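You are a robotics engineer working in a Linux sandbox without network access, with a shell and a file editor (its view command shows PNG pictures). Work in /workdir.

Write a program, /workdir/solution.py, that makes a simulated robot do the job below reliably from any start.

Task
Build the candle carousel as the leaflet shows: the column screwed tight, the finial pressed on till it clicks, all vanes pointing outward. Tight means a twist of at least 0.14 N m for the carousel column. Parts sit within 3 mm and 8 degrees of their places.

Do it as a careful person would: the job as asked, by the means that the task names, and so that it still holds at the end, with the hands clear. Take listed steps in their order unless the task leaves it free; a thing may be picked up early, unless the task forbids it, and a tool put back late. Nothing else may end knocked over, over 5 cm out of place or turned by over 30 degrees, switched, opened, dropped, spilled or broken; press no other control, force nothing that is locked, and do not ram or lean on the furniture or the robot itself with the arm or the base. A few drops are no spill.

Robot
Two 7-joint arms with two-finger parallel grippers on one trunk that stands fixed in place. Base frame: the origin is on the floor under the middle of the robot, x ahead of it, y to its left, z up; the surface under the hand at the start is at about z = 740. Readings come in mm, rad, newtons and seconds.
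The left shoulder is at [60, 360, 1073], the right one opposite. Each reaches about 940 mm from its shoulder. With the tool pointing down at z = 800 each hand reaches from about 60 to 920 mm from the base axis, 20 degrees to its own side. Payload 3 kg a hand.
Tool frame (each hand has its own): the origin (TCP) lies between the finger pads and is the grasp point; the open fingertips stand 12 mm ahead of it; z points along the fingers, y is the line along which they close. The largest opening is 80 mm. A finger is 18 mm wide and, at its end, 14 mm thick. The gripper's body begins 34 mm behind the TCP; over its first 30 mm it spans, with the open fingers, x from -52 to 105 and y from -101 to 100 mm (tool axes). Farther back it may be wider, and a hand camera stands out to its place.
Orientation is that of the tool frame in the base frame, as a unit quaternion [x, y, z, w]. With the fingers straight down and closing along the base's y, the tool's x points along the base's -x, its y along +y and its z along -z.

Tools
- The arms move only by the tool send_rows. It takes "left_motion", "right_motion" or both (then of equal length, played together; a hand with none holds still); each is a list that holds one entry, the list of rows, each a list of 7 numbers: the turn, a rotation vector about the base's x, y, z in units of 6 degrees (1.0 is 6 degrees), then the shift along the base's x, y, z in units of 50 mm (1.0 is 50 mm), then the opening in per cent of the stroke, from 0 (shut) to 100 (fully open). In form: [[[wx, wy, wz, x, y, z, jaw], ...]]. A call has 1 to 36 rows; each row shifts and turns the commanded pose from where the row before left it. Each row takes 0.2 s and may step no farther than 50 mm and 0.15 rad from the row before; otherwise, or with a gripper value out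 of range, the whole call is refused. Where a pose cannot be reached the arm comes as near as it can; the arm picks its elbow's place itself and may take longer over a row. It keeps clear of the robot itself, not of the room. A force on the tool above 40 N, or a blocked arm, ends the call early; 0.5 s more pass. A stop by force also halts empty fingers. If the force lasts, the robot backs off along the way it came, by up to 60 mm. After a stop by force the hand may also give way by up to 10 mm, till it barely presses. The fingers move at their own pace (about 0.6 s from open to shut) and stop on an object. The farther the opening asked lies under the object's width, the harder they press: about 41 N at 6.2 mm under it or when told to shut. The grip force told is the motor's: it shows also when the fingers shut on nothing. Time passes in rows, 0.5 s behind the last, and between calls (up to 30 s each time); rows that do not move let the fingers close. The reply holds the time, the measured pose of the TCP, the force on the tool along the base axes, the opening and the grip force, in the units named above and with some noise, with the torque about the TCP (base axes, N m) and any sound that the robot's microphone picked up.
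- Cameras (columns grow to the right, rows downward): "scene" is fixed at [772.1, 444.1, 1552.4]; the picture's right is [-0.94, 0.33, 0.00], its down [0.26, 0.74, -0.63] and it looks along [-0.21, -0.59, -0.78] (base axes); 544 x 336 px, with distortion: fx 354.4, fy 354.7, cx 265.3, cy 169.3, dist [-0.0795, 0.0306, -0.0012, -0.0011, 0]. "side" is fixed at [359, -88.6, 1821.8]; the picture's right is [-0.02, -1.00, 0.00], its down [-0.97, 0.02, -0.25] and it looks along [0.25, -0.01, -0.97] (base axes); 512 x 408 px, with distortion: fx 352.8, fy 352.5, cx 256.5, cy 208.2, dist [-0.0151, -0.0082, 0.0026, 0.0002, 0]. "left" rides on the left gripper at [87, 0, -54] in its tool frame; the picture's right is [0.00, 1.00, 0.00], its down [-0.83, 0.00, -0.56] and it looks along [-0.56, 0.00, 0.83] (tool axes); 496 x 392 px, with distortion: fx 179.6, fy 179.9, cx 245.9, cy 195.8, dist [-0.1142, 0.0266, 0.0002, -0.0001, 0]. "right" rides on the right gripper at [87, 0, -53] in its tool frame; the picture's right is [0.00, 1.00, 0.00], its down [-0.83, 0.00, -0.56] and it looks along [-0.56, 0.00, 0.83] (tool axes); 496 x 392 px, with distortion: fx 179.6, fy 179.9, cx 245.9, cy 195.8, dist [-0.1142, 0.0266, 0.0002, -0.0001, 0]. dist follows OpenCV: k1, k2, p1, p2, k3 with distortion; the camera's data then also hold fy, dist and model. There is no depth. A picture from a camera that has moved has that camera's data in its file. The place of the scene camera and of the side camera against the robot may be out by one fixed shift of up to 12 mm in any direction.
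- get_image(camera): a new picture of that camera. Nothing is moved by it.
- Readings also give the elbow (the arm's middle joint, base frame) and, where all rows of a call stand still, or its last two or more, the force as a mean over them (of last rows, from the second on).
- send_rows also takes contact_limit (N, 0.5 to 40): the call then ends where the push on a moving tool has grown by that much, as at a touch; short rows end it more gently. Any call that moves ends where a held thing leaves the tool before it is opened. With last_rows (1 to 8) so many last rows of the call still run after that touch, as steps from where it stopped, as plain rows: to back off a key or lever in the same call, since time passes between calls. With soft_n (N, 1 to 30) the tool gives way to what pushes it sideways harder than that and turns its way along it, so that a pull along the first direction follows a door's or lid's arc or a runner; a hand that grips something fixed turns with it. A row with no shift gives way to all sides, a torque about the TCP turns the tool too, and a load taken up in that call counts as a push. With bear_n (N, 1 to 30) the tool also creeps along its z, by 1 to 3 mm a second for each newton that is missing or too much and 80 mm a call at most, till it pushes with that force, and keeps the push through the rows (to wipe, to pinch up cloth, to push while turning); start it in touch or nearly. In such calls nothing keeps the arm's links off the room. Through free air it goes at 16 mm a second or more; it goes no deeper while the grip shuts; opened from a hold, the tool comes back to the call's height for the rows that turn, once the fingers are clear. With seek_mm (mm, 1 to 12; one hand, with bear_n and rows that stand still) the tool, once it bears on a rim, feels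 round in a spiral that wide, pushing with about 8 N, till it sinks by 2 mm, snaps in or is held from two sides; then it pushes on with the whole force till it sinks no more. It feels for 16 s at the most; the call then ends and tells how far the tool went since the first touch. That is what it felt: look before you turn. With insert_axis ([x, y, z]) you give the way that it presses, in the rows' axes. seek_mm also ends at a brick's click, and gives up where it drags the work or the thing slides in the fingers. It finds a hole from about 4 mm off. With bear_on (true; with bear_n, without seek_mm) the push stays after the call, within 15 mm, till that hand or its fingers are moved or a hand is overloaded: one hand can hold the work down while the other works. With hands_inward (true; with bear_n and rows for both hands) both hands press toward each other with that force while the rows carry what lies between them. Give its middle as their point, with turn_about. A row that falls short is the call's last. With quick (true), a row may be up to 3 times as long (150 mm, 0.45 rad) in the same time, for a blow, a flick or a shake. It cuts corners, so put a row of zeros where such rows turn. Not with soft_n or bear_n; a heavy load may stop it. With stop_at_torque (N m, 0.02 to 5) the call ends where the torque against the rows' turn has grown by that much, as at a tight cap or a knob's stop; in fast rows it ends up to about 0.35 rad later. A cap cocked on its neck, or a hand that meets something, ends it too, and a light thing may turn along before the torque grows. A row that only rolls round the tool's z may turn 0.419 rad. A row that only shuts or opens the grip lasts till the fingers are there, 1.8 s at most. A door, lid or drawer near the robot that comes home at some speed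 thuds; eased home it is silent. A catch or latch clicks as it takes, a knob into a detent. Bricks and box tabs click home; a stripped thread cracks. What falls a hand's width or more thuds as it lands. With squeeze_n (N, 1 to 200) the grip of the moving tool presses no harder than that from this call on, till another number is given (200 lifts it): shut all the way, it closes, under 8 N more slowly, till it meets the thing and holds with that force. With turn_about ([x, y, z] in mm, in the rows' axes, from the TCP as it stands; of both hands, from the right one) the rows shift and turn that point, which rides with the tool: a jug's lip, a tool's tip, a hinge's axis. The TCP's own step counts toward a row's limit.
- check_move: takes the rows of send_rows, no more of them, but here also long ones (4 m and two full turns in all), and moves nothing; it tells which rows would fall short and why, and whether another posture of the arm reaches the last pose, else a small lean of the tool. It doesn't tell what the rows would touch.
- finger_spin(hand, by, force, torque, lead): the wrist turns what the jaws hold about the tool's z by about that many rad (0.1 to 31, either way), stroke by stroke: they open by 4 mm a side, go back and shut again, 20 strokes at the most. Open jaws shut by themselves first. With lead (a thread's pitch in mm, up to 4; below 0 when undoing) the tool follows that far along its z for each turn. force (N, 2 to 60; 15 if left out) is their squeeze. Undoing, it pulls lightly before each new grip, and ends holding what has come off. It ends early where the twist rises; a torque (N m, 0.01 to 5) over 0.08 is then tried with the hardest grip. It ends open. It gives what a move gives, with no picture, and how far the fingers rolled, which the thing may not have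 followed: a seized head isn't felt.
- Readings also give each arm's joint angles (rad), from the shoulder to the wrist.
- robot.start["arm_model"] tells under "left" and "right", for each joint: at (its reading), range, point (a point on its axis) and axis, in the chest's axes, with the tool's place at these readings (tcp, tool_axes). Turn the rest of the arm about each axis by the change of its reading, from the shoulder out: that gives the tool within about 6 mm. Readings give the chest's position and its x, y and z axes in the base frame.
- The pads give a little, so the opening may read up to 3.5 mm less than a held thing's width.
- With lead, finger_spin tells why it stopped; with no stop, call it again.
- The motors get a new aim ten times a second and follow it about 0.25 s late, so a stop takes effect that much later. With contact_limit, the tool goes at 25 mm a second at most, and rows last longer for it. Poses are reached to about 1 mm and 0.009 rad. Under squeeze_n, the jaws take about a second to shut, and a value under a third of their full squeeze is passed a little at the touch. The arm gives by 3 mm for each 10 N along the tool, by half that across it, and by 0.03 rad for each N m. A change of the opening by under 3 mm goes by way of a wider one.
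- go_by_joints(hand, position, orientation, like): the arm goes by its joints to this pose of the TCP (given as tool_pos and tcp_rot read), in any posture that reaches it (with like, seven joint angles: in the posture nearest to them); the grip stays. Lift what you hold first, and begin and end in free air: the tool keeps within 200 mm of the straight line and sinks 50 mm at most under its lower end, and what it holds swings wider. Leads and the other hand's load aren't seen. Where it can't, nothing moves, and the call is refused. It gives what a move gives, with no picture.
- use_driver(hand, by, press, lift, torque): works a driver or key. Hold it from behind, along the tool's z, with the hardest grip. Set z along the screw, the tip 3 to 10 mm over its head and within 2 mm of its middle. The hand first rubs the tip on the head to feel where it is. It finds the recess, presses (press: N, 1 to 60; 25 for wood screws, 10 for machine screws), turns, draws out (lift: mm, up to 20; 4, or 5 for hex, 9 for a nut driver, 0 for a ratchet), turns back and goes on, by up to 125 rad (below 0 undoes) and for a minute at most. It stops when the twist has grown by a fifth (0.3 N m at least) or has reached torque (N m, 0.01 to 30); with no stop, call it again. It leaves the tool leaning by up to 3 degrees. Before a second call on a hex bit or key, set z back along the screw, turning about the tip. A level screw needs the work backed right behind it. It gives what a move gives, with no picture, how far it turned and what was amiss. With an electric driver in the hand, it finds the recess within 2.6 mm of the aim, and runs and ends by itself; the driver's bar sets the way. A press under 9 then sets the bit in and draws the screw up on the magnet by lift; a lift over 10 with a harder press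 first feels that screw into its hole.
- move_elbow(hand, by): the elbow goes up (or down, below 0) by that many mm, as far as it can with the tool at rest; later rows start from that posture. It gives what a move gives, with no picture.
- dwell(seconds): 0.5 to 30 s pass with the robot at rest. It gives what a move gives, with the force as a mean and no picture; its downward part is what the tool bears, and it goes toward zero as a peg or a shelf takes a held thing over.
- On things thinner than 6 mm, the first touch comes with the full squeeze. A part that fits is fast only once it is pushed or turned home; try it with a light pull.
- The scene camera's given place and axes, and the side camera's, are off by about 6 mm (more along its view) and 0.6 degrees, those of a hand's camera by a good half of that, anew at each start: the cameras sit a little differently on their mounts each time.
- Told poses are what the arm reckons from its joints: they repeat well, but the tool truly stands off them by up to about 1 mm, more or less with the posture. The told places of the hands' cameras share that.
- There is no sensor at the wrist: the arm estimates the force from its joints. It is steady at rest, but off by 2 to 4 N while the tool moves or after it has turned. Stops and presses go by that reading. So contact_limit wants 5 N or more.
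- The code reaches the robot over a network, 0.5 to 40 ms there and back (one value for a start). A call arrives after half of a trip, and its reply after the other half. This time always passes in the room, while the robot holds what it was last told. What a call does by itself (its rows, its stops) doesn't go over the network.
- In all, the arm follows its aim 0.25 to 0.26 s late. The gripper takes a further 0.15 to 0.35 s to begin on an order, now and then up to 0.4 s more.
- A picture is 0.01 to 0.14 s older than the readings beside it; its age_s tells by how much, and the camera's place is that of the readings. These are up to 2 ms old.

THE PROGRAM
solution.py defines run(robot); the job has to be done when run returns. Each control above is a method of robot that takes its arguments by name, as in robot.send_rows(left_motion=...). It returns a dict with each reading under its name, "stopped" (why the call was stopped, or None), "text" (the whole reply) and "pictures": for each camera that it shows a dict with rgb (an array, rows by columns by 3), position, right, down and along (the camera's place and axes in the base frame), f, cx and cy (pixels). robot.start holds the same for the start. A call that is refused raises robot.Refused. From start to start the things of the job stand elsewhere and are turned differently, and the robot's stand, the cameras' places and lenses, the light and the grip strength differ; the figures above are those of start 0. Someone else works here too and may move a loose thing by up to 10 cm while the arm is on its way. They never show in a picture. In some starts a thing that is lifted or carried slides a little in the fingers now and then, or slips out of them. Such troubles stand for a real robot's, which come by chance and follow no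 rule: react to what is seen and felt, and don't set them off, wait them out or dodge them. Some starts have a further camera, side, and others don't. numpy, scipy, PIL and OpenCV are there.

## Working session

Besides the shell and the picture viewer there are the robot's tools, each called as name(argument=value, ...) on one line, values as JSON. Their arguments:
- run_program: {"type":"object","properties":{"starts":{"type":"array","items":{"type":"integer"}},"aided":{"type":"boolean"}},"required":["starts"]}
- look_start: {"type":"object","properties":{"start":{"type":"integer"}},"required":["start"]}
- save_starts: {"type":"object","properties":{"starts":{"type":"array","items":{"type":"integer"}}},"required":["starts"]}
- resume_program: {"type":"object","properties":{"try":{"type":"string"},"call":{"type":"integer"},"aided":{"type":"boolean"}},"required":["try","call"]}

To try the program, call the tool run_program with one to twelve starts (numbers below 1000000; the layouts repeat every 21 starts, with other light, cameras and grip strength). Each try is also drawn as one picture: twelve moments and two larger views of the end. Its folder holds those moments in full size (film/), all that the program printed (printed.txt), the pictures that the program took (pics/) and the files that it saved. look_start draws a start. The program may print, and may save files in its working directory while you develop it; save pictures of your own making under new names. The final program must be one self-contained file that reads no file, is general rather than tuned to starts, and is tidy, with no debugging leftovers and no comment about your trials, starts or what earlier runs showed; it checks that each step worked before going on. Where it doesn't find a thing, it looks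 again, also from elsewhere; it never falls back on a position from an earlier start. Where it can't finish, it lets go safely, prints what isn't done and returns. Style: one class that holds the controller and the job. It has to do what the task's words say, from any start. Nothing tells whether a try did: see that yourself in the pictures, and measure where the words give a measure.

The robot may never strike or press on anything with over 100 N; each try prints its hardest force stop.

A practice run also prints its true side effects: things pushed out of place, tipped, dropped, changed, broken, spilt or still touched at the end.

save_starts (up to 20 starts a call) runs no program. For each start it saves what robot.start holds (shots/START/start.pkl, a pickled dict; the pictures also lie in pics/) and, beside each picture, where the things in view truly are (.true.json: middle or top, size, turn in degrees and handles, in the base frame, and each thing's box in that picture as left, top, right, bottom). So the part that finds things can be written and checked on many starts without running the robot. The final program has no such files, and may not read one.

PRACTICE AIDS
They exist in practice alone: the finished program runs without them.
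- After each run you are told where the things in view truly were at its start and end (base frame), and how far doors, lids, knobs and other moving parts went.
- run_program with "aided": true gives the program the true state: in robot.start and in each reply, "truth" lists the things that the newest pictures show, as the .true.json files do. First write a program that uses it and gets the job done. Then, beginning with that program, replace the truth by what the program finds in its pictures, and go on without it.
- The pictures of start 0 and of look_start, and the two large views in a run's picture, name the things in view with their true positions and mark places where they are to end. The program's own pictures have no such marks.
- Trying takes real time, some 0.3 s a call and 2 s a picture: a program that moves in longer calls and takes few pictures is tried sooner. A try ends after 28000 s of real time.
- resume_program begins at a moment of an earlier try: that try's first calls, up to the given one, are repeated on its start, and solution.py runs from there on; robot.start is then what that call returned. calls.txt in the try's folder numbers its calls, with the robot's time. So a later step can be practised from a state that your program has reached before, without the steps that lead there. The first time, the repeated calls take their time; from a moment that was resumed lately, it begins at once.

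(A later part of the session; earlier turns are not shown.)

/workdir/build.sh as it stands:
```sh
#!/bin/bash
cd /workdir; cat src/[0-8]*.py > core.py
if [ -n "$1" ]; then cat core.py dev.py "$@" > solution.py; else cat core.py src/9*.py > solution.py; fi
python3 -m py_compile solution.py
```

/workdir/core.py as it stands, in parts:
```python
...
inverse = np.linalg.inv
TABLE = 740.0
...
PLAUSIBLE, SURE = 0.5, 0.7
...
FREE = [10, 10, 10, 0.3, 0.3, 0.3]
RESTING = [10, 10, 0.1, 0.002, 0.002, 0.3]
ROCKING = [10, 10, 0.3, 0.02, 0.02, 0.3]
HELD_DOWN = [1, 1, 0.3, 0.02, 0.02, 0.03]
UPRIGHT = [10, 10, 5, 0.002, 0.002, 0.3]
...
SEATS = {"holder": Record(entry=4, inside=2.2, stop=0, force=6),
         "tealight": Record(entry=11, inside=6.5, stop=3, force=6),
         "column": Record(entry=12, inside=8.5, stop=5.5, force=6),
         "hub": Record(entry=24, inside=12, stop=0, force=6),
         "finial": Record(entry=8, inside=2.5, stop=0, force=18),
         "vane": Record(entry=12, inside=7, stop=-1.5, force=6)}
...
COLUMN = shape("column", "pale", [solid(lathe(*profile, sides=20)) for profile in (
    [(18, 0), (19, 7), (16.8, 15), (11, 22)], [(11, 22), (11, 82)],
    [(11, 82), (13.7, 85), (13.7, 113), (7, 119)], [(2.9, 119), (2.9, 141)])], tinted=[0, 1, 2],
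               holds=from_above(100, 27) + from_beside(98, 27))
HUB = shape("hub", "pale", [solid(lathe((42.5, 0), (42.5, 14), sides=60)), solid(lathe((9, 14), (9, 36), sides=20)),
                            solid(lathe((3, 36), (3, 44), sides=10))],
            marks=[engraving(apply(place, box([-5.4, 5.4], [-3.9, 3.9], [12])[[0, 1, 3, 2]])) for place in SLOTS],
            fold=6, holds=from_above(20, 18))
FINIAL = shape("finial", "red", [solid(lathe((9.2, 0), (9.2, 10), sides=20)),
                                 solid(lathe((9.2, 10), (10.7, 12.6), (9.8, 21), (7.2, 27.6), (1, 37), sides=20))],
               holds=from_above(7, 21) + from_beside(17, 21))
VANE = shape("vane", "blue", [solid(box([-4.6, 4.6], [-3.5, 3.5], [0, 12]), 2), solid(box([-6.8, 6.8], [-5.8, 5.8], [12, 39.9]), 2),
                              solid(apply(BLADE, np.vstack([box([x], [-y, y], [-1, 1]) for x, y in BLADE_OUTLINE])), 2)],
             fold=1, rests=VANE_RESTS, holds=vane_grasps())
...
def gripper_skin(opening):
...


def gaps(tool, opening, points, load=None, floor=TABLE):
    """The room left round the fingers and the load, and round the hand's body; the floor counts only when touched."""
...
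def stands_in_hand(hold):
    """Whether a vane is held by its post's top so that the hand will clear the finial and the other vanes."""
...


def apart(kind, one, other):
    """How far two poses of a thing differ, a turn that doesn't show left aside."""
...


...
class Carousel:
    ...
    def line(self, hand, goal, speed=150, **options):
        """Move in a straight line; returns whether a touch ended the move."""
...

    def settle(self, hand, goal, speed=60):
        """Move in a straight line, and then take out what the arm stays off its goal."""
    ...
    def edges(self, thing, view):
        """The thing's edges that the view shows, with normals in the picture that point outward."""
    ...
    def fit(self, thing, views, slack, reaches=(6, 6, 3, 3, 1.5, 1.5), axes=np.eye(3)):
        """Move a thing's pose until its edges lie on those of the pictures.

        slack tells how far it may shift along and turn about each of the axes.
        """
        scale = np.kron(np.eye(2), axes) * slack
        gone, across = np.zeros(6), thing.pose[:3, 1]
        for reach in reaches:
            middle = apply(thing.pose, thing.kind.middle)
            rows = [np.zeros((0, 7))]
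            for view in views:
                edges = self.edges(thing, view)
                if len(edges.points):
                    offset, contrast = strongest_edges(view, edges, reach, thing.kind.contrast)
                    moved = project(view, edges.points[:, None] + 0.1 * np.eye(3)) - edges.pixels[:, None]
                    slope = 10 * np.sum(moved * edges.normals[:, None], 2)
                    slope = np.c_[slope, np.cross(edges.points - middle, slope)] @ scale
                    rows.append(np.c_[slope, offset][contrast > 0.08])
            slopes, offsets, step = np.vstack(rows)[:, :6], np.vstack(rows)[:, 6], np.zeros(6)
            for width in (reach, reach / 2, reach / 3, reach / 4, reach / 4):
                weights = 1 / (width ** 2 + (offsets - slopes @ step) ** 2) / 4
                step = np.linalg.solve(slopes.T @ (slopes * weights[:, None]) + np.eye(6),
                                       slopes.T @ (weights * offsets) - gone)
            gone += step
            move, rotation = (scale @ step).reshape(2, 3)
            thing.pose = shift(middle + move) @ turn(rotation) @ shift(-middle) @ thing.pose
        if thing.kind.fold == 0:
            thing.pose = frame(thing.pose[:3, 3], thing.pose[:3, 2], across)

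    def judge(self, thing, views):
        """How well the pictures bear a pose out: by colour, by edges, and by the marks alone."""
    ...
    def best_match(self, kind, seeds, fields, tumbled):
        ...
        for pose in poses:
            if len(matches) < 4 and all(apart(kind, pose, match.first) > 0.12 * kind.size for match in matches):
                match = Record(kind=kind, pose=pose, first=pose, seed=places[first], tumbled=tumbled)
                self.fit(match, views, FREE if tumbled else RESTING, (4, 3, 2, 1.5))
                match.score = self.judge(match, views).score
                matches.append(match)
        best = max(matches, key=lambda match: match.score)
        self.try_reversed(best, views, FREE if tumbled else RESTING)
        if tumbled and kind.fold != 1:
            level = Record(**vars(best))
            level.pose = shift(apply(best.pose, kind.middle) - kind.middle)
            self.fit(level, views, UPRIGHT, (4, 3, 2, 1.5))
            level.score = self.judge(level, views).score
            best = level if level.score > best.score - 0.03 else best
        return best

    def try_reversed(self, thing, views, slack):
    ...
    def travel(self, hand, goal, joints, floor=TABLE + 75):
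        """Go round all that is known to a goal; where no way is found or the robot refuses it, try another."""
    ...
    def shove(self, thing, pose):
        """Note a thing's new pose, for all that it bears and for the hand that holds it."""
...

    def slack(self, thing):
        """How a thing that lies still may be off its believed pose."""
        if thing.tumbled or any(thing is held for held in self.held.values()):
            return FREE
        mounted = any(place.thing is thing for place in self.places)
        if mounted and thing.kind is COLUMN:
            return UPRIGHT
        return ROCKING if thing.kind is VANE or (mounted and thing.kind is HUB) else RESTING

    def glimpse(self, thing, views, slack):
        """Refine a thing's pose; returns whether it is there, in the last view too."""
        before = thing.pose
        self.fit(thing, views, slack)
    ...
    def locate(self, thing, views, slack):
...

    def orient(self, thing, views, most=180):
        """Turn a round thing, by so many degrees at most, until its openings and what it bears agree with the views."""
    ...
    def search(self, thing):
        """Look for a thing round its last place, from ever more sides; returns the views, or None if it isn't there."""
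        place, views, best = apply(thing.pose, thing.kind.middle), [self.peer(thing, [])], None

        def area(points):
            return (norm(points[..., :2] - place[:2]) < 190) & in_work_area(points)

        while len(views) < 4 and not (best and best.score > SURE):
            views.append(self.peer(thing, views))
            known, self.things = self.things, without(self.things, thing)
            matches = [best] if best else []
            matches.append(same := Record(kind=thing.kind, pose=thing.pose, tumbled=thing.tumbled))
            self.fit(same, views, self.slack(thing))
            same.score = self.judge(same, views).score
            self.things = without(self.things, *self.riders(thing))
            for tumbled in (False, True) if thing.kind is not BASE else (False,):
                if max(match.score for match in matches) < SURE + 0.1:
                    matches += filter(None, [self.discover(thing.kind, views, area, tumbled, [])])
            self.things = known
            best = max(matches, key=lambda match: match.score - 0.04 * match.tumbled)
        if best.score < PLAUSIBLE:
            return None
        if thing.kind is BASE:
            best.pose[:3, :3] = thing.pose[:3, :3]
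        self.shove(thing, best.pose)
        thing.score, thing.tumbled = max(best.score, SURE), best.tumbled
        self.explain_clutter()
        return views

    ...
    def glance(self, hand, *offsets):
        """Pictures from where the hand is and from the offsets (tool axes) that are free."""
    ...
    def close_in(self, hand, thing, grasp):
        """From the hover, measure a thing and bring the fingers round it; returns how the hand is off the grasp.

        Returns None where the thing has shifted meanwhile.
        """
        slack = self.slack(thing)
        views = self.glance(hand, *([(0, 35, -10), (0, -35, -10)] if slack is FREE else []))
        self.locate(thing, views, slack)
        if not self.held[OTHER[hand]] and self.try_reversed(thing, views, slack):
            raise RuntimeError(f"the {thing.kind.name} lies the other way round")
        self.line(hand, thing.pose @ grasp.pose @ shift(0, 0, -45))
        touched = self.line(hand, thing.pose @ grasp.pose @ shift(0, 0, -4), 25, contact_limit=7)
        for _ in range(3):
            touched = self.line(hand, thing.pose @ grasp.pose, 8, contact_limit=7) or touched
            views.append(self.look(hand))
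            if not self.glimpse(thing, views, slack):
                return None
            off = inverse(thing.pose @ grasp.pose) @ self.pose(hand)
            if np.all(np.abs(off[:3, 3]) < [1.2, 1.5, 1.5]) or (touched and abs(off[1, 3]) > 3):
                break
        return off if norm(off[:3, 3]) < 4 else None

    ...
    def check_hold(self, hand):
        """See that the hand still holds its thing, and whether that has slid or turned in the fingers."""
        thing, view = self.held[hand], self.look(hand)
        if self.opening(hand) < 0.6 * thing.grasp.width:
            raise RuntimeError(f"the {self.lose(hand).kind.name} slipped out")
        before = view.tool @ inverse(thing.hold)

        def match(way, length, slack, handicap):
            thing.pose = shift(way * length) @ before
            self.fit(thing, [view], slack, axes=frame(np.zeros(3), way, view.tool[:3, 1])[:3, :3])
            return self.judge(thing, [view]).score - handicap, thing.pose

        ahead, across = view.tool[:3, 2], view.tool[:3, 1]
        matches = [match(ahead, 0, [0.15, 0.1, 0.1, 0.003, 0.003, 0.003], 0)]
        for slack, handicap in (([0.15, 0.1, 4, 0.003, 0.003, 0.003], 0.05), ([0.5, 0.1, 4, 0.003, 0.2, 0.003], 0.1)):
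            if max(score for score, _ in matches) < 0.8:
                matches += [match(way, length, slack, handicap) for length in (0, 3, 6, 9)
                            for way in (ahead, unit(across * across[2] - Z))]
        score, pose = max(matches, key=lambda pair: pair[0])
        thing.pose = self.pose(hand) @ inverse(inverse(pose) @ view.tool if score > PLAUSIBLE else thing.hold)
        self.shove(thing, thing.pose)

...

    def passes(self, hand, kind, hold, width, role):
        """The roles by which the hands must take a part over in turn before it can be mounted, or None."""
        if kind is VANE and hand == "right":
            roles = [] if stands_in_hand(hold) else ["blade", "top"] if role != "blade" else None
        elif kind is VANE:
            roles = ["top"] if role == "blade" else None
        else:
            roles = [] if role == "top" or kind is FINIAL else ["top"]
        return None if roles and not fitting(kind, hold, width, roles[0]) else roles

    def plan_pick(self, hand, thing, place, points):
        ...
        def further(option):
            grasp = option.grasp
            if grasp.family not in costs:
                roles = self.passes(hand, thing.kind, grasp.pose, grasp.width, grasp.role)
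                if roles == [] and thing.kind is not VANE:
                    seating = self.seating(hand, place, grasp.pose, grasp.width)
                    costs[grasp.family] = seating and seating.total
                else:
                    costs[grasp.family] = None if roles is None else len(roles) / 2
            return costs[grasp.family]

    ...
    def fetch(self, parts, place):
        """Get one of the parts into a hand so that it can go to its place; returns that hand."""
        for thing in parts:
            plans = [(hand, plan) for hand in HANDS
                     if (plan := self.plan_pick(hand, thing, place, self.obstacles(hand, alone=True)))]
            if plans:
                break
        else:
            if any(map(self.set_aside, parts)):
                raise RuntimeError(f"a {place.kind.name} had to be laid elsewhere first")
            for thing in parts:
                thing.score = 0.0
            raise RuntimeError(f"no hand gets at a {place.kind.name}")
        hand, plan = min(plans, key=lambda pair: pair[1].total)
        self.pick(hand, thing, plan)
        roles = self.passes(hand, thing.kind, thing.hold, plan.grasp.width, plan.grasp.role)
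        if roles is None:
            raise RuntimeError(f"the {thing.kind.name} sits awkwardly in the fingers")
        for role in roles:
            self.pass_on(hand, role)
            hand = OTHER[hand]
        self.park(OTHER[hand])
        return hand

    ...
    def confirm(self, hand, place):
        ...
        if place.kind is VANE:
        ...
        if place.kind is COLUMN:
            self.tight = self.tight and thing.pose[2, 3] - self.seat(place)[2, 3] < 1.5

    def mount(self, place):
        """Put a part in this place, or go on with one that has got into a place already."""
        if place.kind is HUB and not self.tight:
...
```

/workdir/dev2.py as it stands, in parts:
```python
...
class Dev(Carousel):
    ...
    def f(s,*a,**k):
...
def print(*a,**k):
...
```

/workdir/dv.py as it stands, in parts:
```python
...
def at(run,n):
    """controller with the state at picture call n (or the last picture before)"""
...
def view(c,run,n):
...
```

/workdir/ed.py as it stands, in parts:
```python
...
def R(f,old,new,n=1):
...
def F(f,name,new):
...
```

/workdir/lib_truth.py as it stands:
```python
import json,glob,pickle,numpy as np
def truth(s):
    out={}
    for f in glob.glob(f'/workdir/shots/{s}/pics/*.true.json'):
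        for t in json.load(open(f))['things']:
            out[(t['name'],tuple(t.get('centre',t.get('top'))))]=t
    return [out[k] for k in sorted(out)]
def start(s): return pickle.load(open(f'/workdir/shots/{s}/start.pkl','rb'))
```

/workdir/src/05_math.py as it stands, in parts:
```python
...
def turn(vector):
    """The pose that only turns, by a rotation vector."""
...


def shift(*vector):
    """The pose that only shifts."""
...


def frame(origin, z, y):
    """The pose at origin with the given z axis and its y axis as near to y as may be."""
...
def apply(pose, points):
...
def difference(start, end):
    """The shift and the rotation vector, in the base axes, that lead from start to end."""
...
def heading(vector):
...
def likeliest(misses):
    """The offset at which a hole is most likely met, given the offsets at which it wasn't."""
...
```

View /workdir/v/a.png

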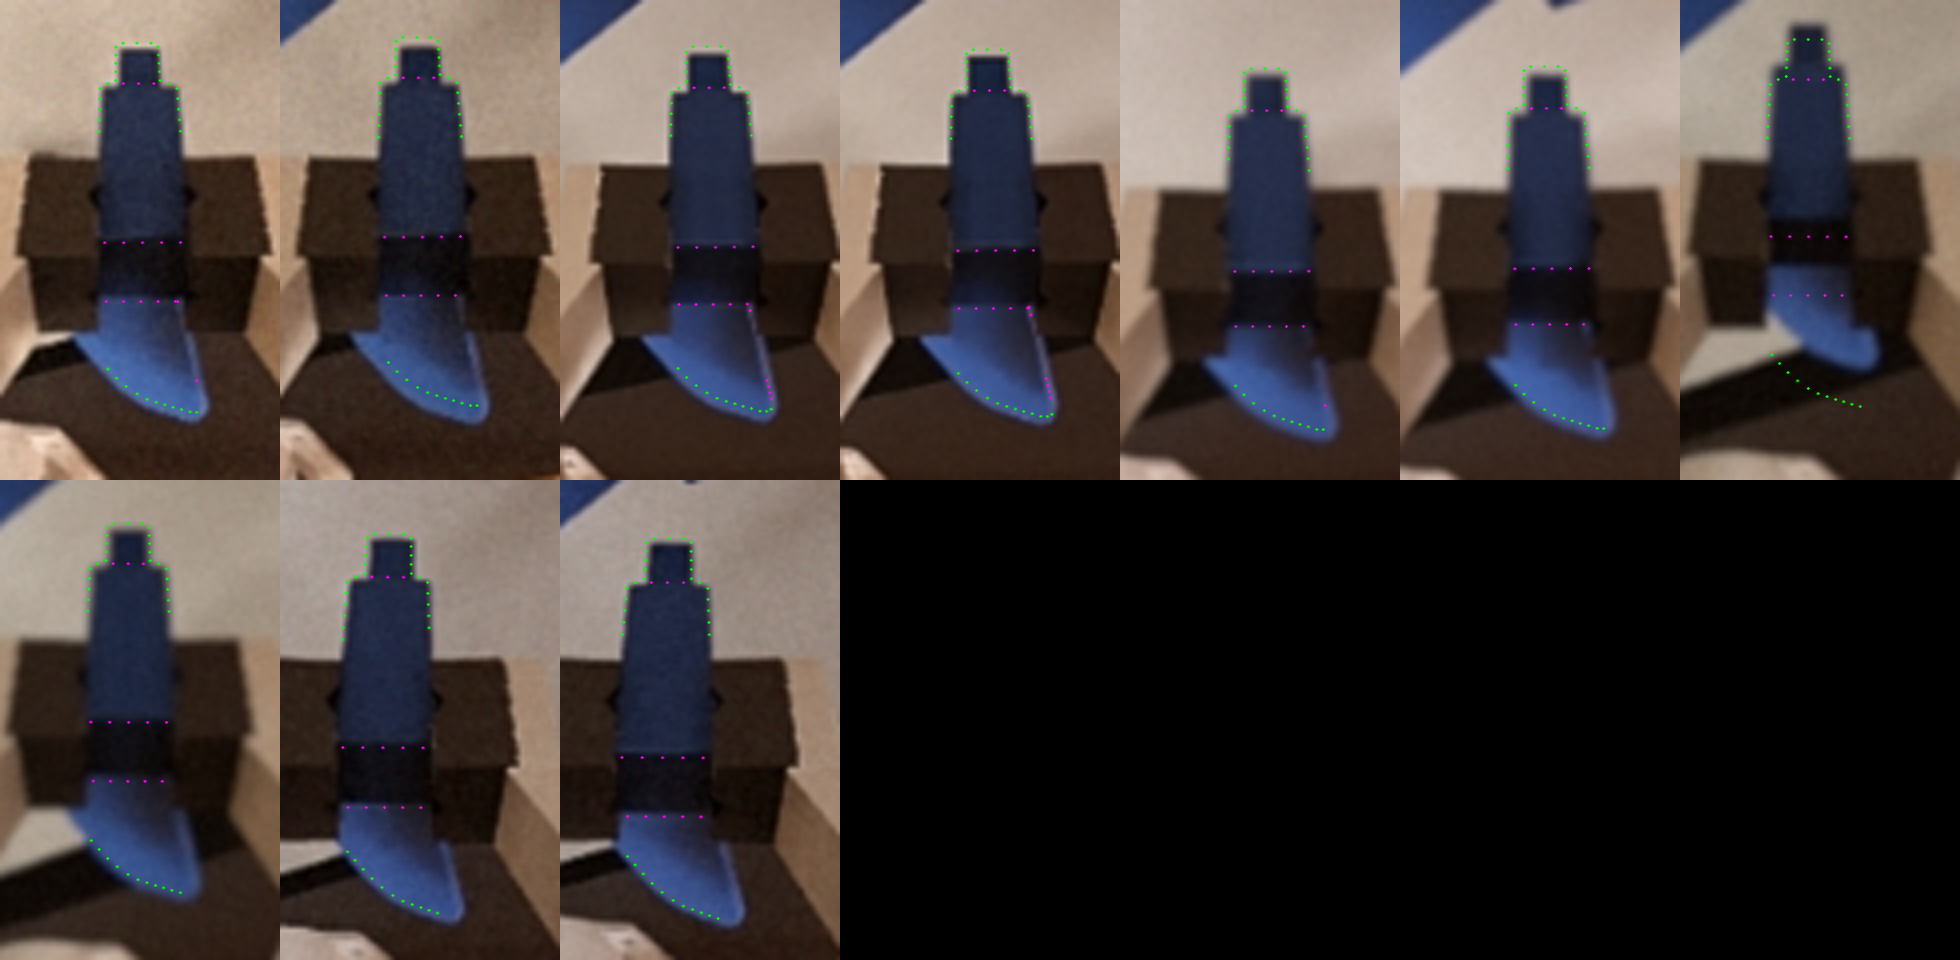

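```bash
cd /workdir && cat > e.py <<'E'
from ed import *
# steadier poses for tumbled things
R('20','''        if tumbled and kind.fold != 1:
            level = Record(**vars(best))
            level.pose = shift(apply(best.pose, kind.middle) - kind.middle)
            self.fit(level, views, UPRIGHT, (4, 3, 2, 1.5))
            level.score = self.judge(level, views).score
            best = level if level.score > best.score - 0.03 else best
        return best
''','''        return self.steadied(best, views) if tumbled else best

    def steadied(self, match, views):
        """A tumbled match, laid in one of its kind's ways of resting if that fits nearly as well."""
        kind, middle, matches = match.kind, apply(match.pose, match.kind.middle), [(0, match)]
        for rest in kind.rests:
            attitude = turn(Z * heading(match.pose[:3, 0])) @ rest
            for on_table in (True, False) if kind.fold != 1 else (True,):
                pose = shift((middle - apply(attitude, kind.middle)) * [1, 1, not on_table] + on_table * TABLE * Z) @ attitude
                if apart(kind, pose, match.pose) < (0.1 if kind is VANE else 0.5) * kind.size:
                    level = Record(**{**vars(match), "pose": pose, "tumbled": not on_table})
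                    self.fit(level, views, RESTING if on_table else UPRIGHT, (4, 3, 2, 1.5))
                    level.score = self.judge(level, views).score
                    matches.append((0.03 if kind is VANE else 0.05 + 0.04 * on_table, level))
        return max(matches, key=lambda pair: pair[0] + pair[1].score)[1]
''')
R('40','''            matches = [best] if best else []
            matches.append(same := Record(kind=thing.kind, pose=thing.pose, tumbled=thing.tumbled))
            self.fit(same, views, self.slack(thing))
            same.score = self.judge(same, views).score
''','''            same = Record(kind=thing.kind, pose=thing.pose, tumbled=thing.tumbled)
            self.fit(same, views, self.slack(thing))
            same.score = self.judge(same, views).score
            matches = [self.steadied(same, views) if same.tumbled else same] + ([best] if best else [])
''')
F('40','slack','''
    def slack(self, thing):
        """How a thing that lies still may be off its believed pose."""
        if any(thing is held for held in self.held.values()):
            return FREE
        if thing.tumbled:
            return UPRIGHT if thing.kind.fold != 1 and thing.pose[2, 2] > 0.9999 else FREE
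        mounted = any(place.thing is thing for place in self.places)
        if mounted and thing.kind is COLUMN and not self.tight:
            return UPRIGHT
        return ROCKING if thing.kind is VANE or (mounted and thing.kind is HUB) else RESTING
''')
R('50','if slack is FREE else []))','if thing.tumbled or slack is FREE else []))')
R('02','ROCKING = [10, 10, 0.3,','ROCKING = [10, 10, 0.15,')
# hold check
R('50','''        thing.pose = self.pose(hand) @ inverse(inverse(pose) @ view.tool if score > PLAUSIBLE else thing.hold)
''','''        edges = self.edges(thing, view)
        believed = edges.outline.sum() > 20 and score > PLAUSIBLE * min(1, 1.8 * edges.outline.sum() / edges.expected)
        thing.pose = self.pose(hand) @ inverse(inverse(pose) @ view.tool if believed else thing.hold)
''')
R('50','''        score, pose = max(matches, key=lambda pair: pair[0])
''','''        score, thing.pose = max(matches, key=lambda pair: pair[0])
''')
R('50','inverse(inverse(pose) @ view.tool if believed','inverse(inverse(thing.pose) @ view.tool if believed')
# hand-over margins
F('06','fitting','''
def fitting(kind, hold, width, role, margin=1.5):
    """The plain grasps of a role that leave room for a hand which has this hold already."""
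    other = apply(hold, gripper_skin(width + 14))
    return [grasp for grasp in kind.grasps if grasp.role == role and grasp.cost == 0
            and min(gaps(grasp.pose, grasp.opening, other, floor=-np.inf)) > margin]
''')
R('60','''    def passes(self, hand, kind, hold, width, role):
        """The roles by which the hands must take a part over in turn before it can be mounted, or None."""
''','''    def passes(self, hand, kind, hold, role):
        """The roles by which the hands must take a part over in turn before it can be mounted, or None."""
''')
R('60','''            roles = [] if stands_in_hand(hold) else ["blade", "top"] if role != "blade" else None
        elif kind is VANE:
            roles = ["top"] if role == "blade" else None
        else:
            roles = [] if role == "top" or kind is FINIAL else ["top"]
        return None if roles and not fitting(kind, hold, width, roles[0]) else roles
''','''            return [] if stands_in_hand(hold) else ["blade", "top"]
        return [] if role == "top" or kind is FINIAL else ["top"]
''')
R('60','before it can be mounted, or None."""','before it can be mounted."""')
R('60','''                roles = self.passes(hand, thing.kind, grasp.pose, grasp.width, grasp.role)
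                if roles == [] and thing.kind is not VANE:
                    seating = self.seating(hand, place, grasp.pose, grasp.width)
                    costs[grasp.family] = seating and seating.total
                else:
                    costs[grasp.family] = None if roles is None else len(roles) / 2
''','''                roles = self.passes(hand, thing.kind, grasp.pose, grasp.role)
                if roles:
                    costs[grasp.family] = len(roles) / 2 if fitting(thing.kind, grasp.pose, grasp.width, roles[0], 3.5) else None
                elif thing.kind is VANE:
                    costs[grasp.family] = 0
                else:
                    seating = self.seating(hand, place, grasp.pose, grasp.width)
                    costs[grasp.family] = seating and seating.total
''')
R('60','''        roles = self.passes(hand, thing.kind, thing.hold, plan.grasp.width, plan.grasp.role)
        if roles is None:
            raise RuntimeError(f"the {thing.kind.name} sits awkwardly in the fingers")
        for role in roles:
''','''        for role in self.passes(hand, thing.kind, thing.hold, plan.grasp.role):
''')
R('60','''            self.tight = self.tight and thing.pose[2, 3] - self.seat(place)[2, 3] < 1.5
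''','''            self.tight = self.tight and thing.pose[2, 3] - self.seat(place)[2, 3] < 1.5
        if place.kind is not COLUMN or self.tight:
            self.shove(thing, shift(0, 0, self.seat(place)[2, 3] - thing.pose[2, 3]) @ thing.pose)
''')
F('60','insert','''
    def sight(self, hand, place):
        """From above a place, measure how the part is held and where the thing stands that is to bear it."""
        thing, parent = self.held[hand], place.on.thing
        aside = 0 if thing.kind is VANE else -30
        views = self.glance(hand, (aside, 35, 0), (aside, -35, 0))
        self.check_hold(hand)
        if thing.kind is VANE and not stands_in_hand(thing.hold):
            raise RuntimeError("the vane has slid too far in the fingers")
        if thing.kind is VANE:
            self.orient(parent, views, most=18)
        self.locate(parent, views, ROCKING if parent.kind is HUB or parent.kind is COLUMN else RESTING)

    def insert(self, hand, place):
        """Bring the held part over its place and lower it in; after a miss, feel beside, and now and then measure anew."""
        thing, seat = self.held[hand], SEATS[place.kind.name]
        option = self.seating(hand, place, thing.hold, thing.grasp.width)
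        if not option:
            raise RuntimeError(f"the {thing.kind.name} can't be brought to its place")
        self.travel(hand, option.hover, option.joints)
        axes = frame(np.zeros(3), Z, option.tool[:3, 1])[:3, :2]

        def goal(height, probe=(0, 0)):
            return shift(axes @ probe) @ self.seat(place) @ shift(0, 0, height) @ turn(Z * option.yaw) @ thing.hold

        def height():
            return apply(inverse(self.seat(place)), thing.pose[:3, 3])[2]

        def enters(probe):
            self.sounds = ""
            for force in (seat.force, seat.force + 5):
                self.line(hand, goal(seat.stop - 1 - force / 3, probe), 12, contact_limit=force)
                self.check_hold(hand)
                if "snap" in self.sounds:
                    return True
                if thing.kind is not FINIAL and not seat.stop + 3 < height() < seat.entry - 4.5:
                    break
            return height() < seat.inside

        misses = []
        for _ in range(3):
            self.sight(hand, place)
            self.line(hand, goal(50))
            self.line(hand, goal(seat.entry + 14), 60, contact_limit=8)
            clear, misses = seat.entry + 4, misses[3:]
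            for _ in range(5):
                probe = likeliest(misses)
                self.settle(hand, goal(clear, probe), 25)
                if enters(probe):
                    return
                misses.append(difference(goal(height()), self.pose(hand))[0] @ axes)
                clear = max(seat.entry + 4, height() + 5)
                self.line(hand, shift(0, 0, clear + 1 - height()) @ self.pose(hand), 25)
                self.check_hold(hand)
            self.line(hand, goal(50), 60)
        raise RuntimeError(f"the {thing.kind.name} doesn't go into its place")
''')
E
python3 e.py; ./build.sh; cat > a.py <<'E'
from dv import *
for fam in sorted({g.family for g in VANE.grasps if g.role in('ends','top') and g.family[1]==0},key=lambda f:(f[0],round(f[5]),f[2],f[3])):
    g=[g for g in VANE.grasps if g.family==fam][0]; other=apply(g.pose,gripper_skin(g.width+14))
    m=max(min(gaps(b.pose,b.opening,other,floor=-np.inf)) for b in VANE.grasps if b.role=='blade')
    print('%s%d%+d%+d:%.1f'%(fam[0][0],round(fam[5]),fam[2],fam[3],m),end=' ')
print()
for b in VANE.grasps:
    if b.role=='blade':
        other=apply(b.pose,gripper_skin(16)); print([round(min(gaps(g.pose,g.opening,other,floor=-np.inf)),1) for g in VANE.grasps if g.role=='top' and g.cost==0])
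run='021_start7'; c=at(run,548); v=view(c,run,548); c.look=lambda h:v; t=c.held['right']; print(t.hold[:3,3]); c.check_hold('right'); print(t.hold[:3,3],t.hold[:3,2],c.judge(t,[v]).score)
for s,n in ((0,567),(0,635),(2,582),(2,649),(5,583),(5,650),(7,616),(11,490),(11,558),(5,784),(5,805)):
    run=f'021_start{s}'; c=at(run,n); v=view(c,run,n); c.look=lambda h:v; t=c.held['right']; h=t.hold; c.check_hold('right'); print(s,n,t.hold[:3,3]-h[:3,3],t.hold[:3,2],'%.2f'%c.judge(t,[v]).score)
E
python3 a.py
```

```text
e-1-1-45:29.6 e-1-1-32:29.8 e-1-1-26:25.3 e-1-1-20:21.9 e-1-1-15:17.8 e-1-1-10:14.2 e-1-1+0:8.0 e-1-1+10:3.3 e-1-1+15:1.7 e-1-1+20:-3.4 e-1-1+26:-9.9 e-1-1+32:-17.2 e-1-1+45:-31.9 e-1+1-45:-33.8 e-1+1-32:-34.0 e-1+1-26:-33.5 e-1+1-20:-32.6 e-1+1-15:-31.5 e-1+1-10:-28.0 e-1+1+0:-23.3 e-1+1+10:-8.1 e-1+1+15:-0.9 e-1+1+20:1.4 e-1+1+26:7.3 e-1+1+32:13.2 e-1+1+45:26.5 e1-1-45:-33.4 e1-1-32:-33.9 e1-1-26:-33.5 e1-1-20:-32.6 e1-1-15:-30.2 e1-1-10:-28.0 e1-1+0:-19.6 e1-1+10:-5.3 e1-1+15:-4.8 e1-1+20:-0.8 e1-1+26:7.3 e1-1+32:13.2 e1-1+45:26.5 e1+1-45:29.6 e1+1-32:29.3 e1+1-26:25.3 e1+1-20:21.9 e1+1-15:17.8 e1+1-10:14.2 e1+1+0:8.0 e1+1+10:3.3 e1+1+15:1.7 e1+1+20:-0.5 e1+1+26:-7.7 e1+1+32:-14.5 e1+1+45:-29.3 t0+1-30:31.2 t0+1-20:28.2 t0+1-10:20.6 t0+1+0:13.0 t0+1+10:7.2 t0+1+20:2.3 t0+1+30:-11.5 
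[np.float64(12.8)]
[np.float64(12.8)]
[ 0.6   0.   38.31]
[ 0.56 -0.03 42.2 ] [ 0. -0. -1.] 0.5439205932617187
0 567 [ 0.4  -0.11  0.25] [-0.02 -0.   -1.  ] 0.56
0 635 [ 0.74 -0.1  -0.38] [-0.03 -0.   -1.  ] 0.60
2 582 [ 0.35 -0.04 -0.12] [-0.02 -0.   -1.  ] 0.58
2 649 [ 0.31 -0.04  0.14] [-0.03 -0.   -1.  ] 0.59
5 583 [ 0.25 -0.04 -0.29] [-0.03 -0.   -1.  ] 0.58
5 650 [ 0.03 -0.04 -1.13] [-0. -0. -1.] 0.53
7 616 [ 0.15 -0.09  0.4 ] [-0.03 -0.   -1.  ] 0.50
11 490 [ 0.04 -0.14 -0.62] [-0. -0. -1.] 0.56
11 558 [ 0.03 -0.11  0.07] [ 0. -0. -1.] 0.50
5 784 [-0.01  0.01  2.74] [ 0.  0. -1.] 0.61
5 805 [0. 0. 0.] [ 0.  0. -1.] 0.01
```

```bash
cd /workdir && ls && wc -l src/*
```

```text
__pycache__
a.py
bak
build.sh
c1.py
cache
cal.pkl
core.py
dev.py
dev2.py
dv.py
e.py
e1.py
e10.py
e11.py
e12.py
e2.py
e3.py
e4.py
e5.py
e6.py
e7.py
e8.py
e9.py
ed.py
g.py
lib_truth.py
m1.py
m2.py
m3.py
m4.py
m5.py
m6.py
m7.py
m8.py
mk.py
mont.py
o1.txt
o2.txt
off.py
p1.py
p2.py
p3.py
pics
q.py
q2.py
q3.py
runs
shots
show.py
solution.py
src
st.py
start0
sv.py
t1.py
t2.py
t3.py
t4.py
t4s.sh
t5.py
t6.py
t7.py
tr.sh
v
vlib.py
x_noroom.py
x_vanes.py
xh.py
xlib.py
   20 src/00_head.py
   31 src/02_const.py
   81 src/05_math.py
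  217 src/06_shapes.py
   92 src/07_optics.py
  165 src/10_motion.py
  347 src/20_vision.py
  145 src/30_plan.py
  216 src/40_find.py
  180 src/50_handle.py
  326 src/60_job.py
    4 src/90_run.py
 1824 total
```

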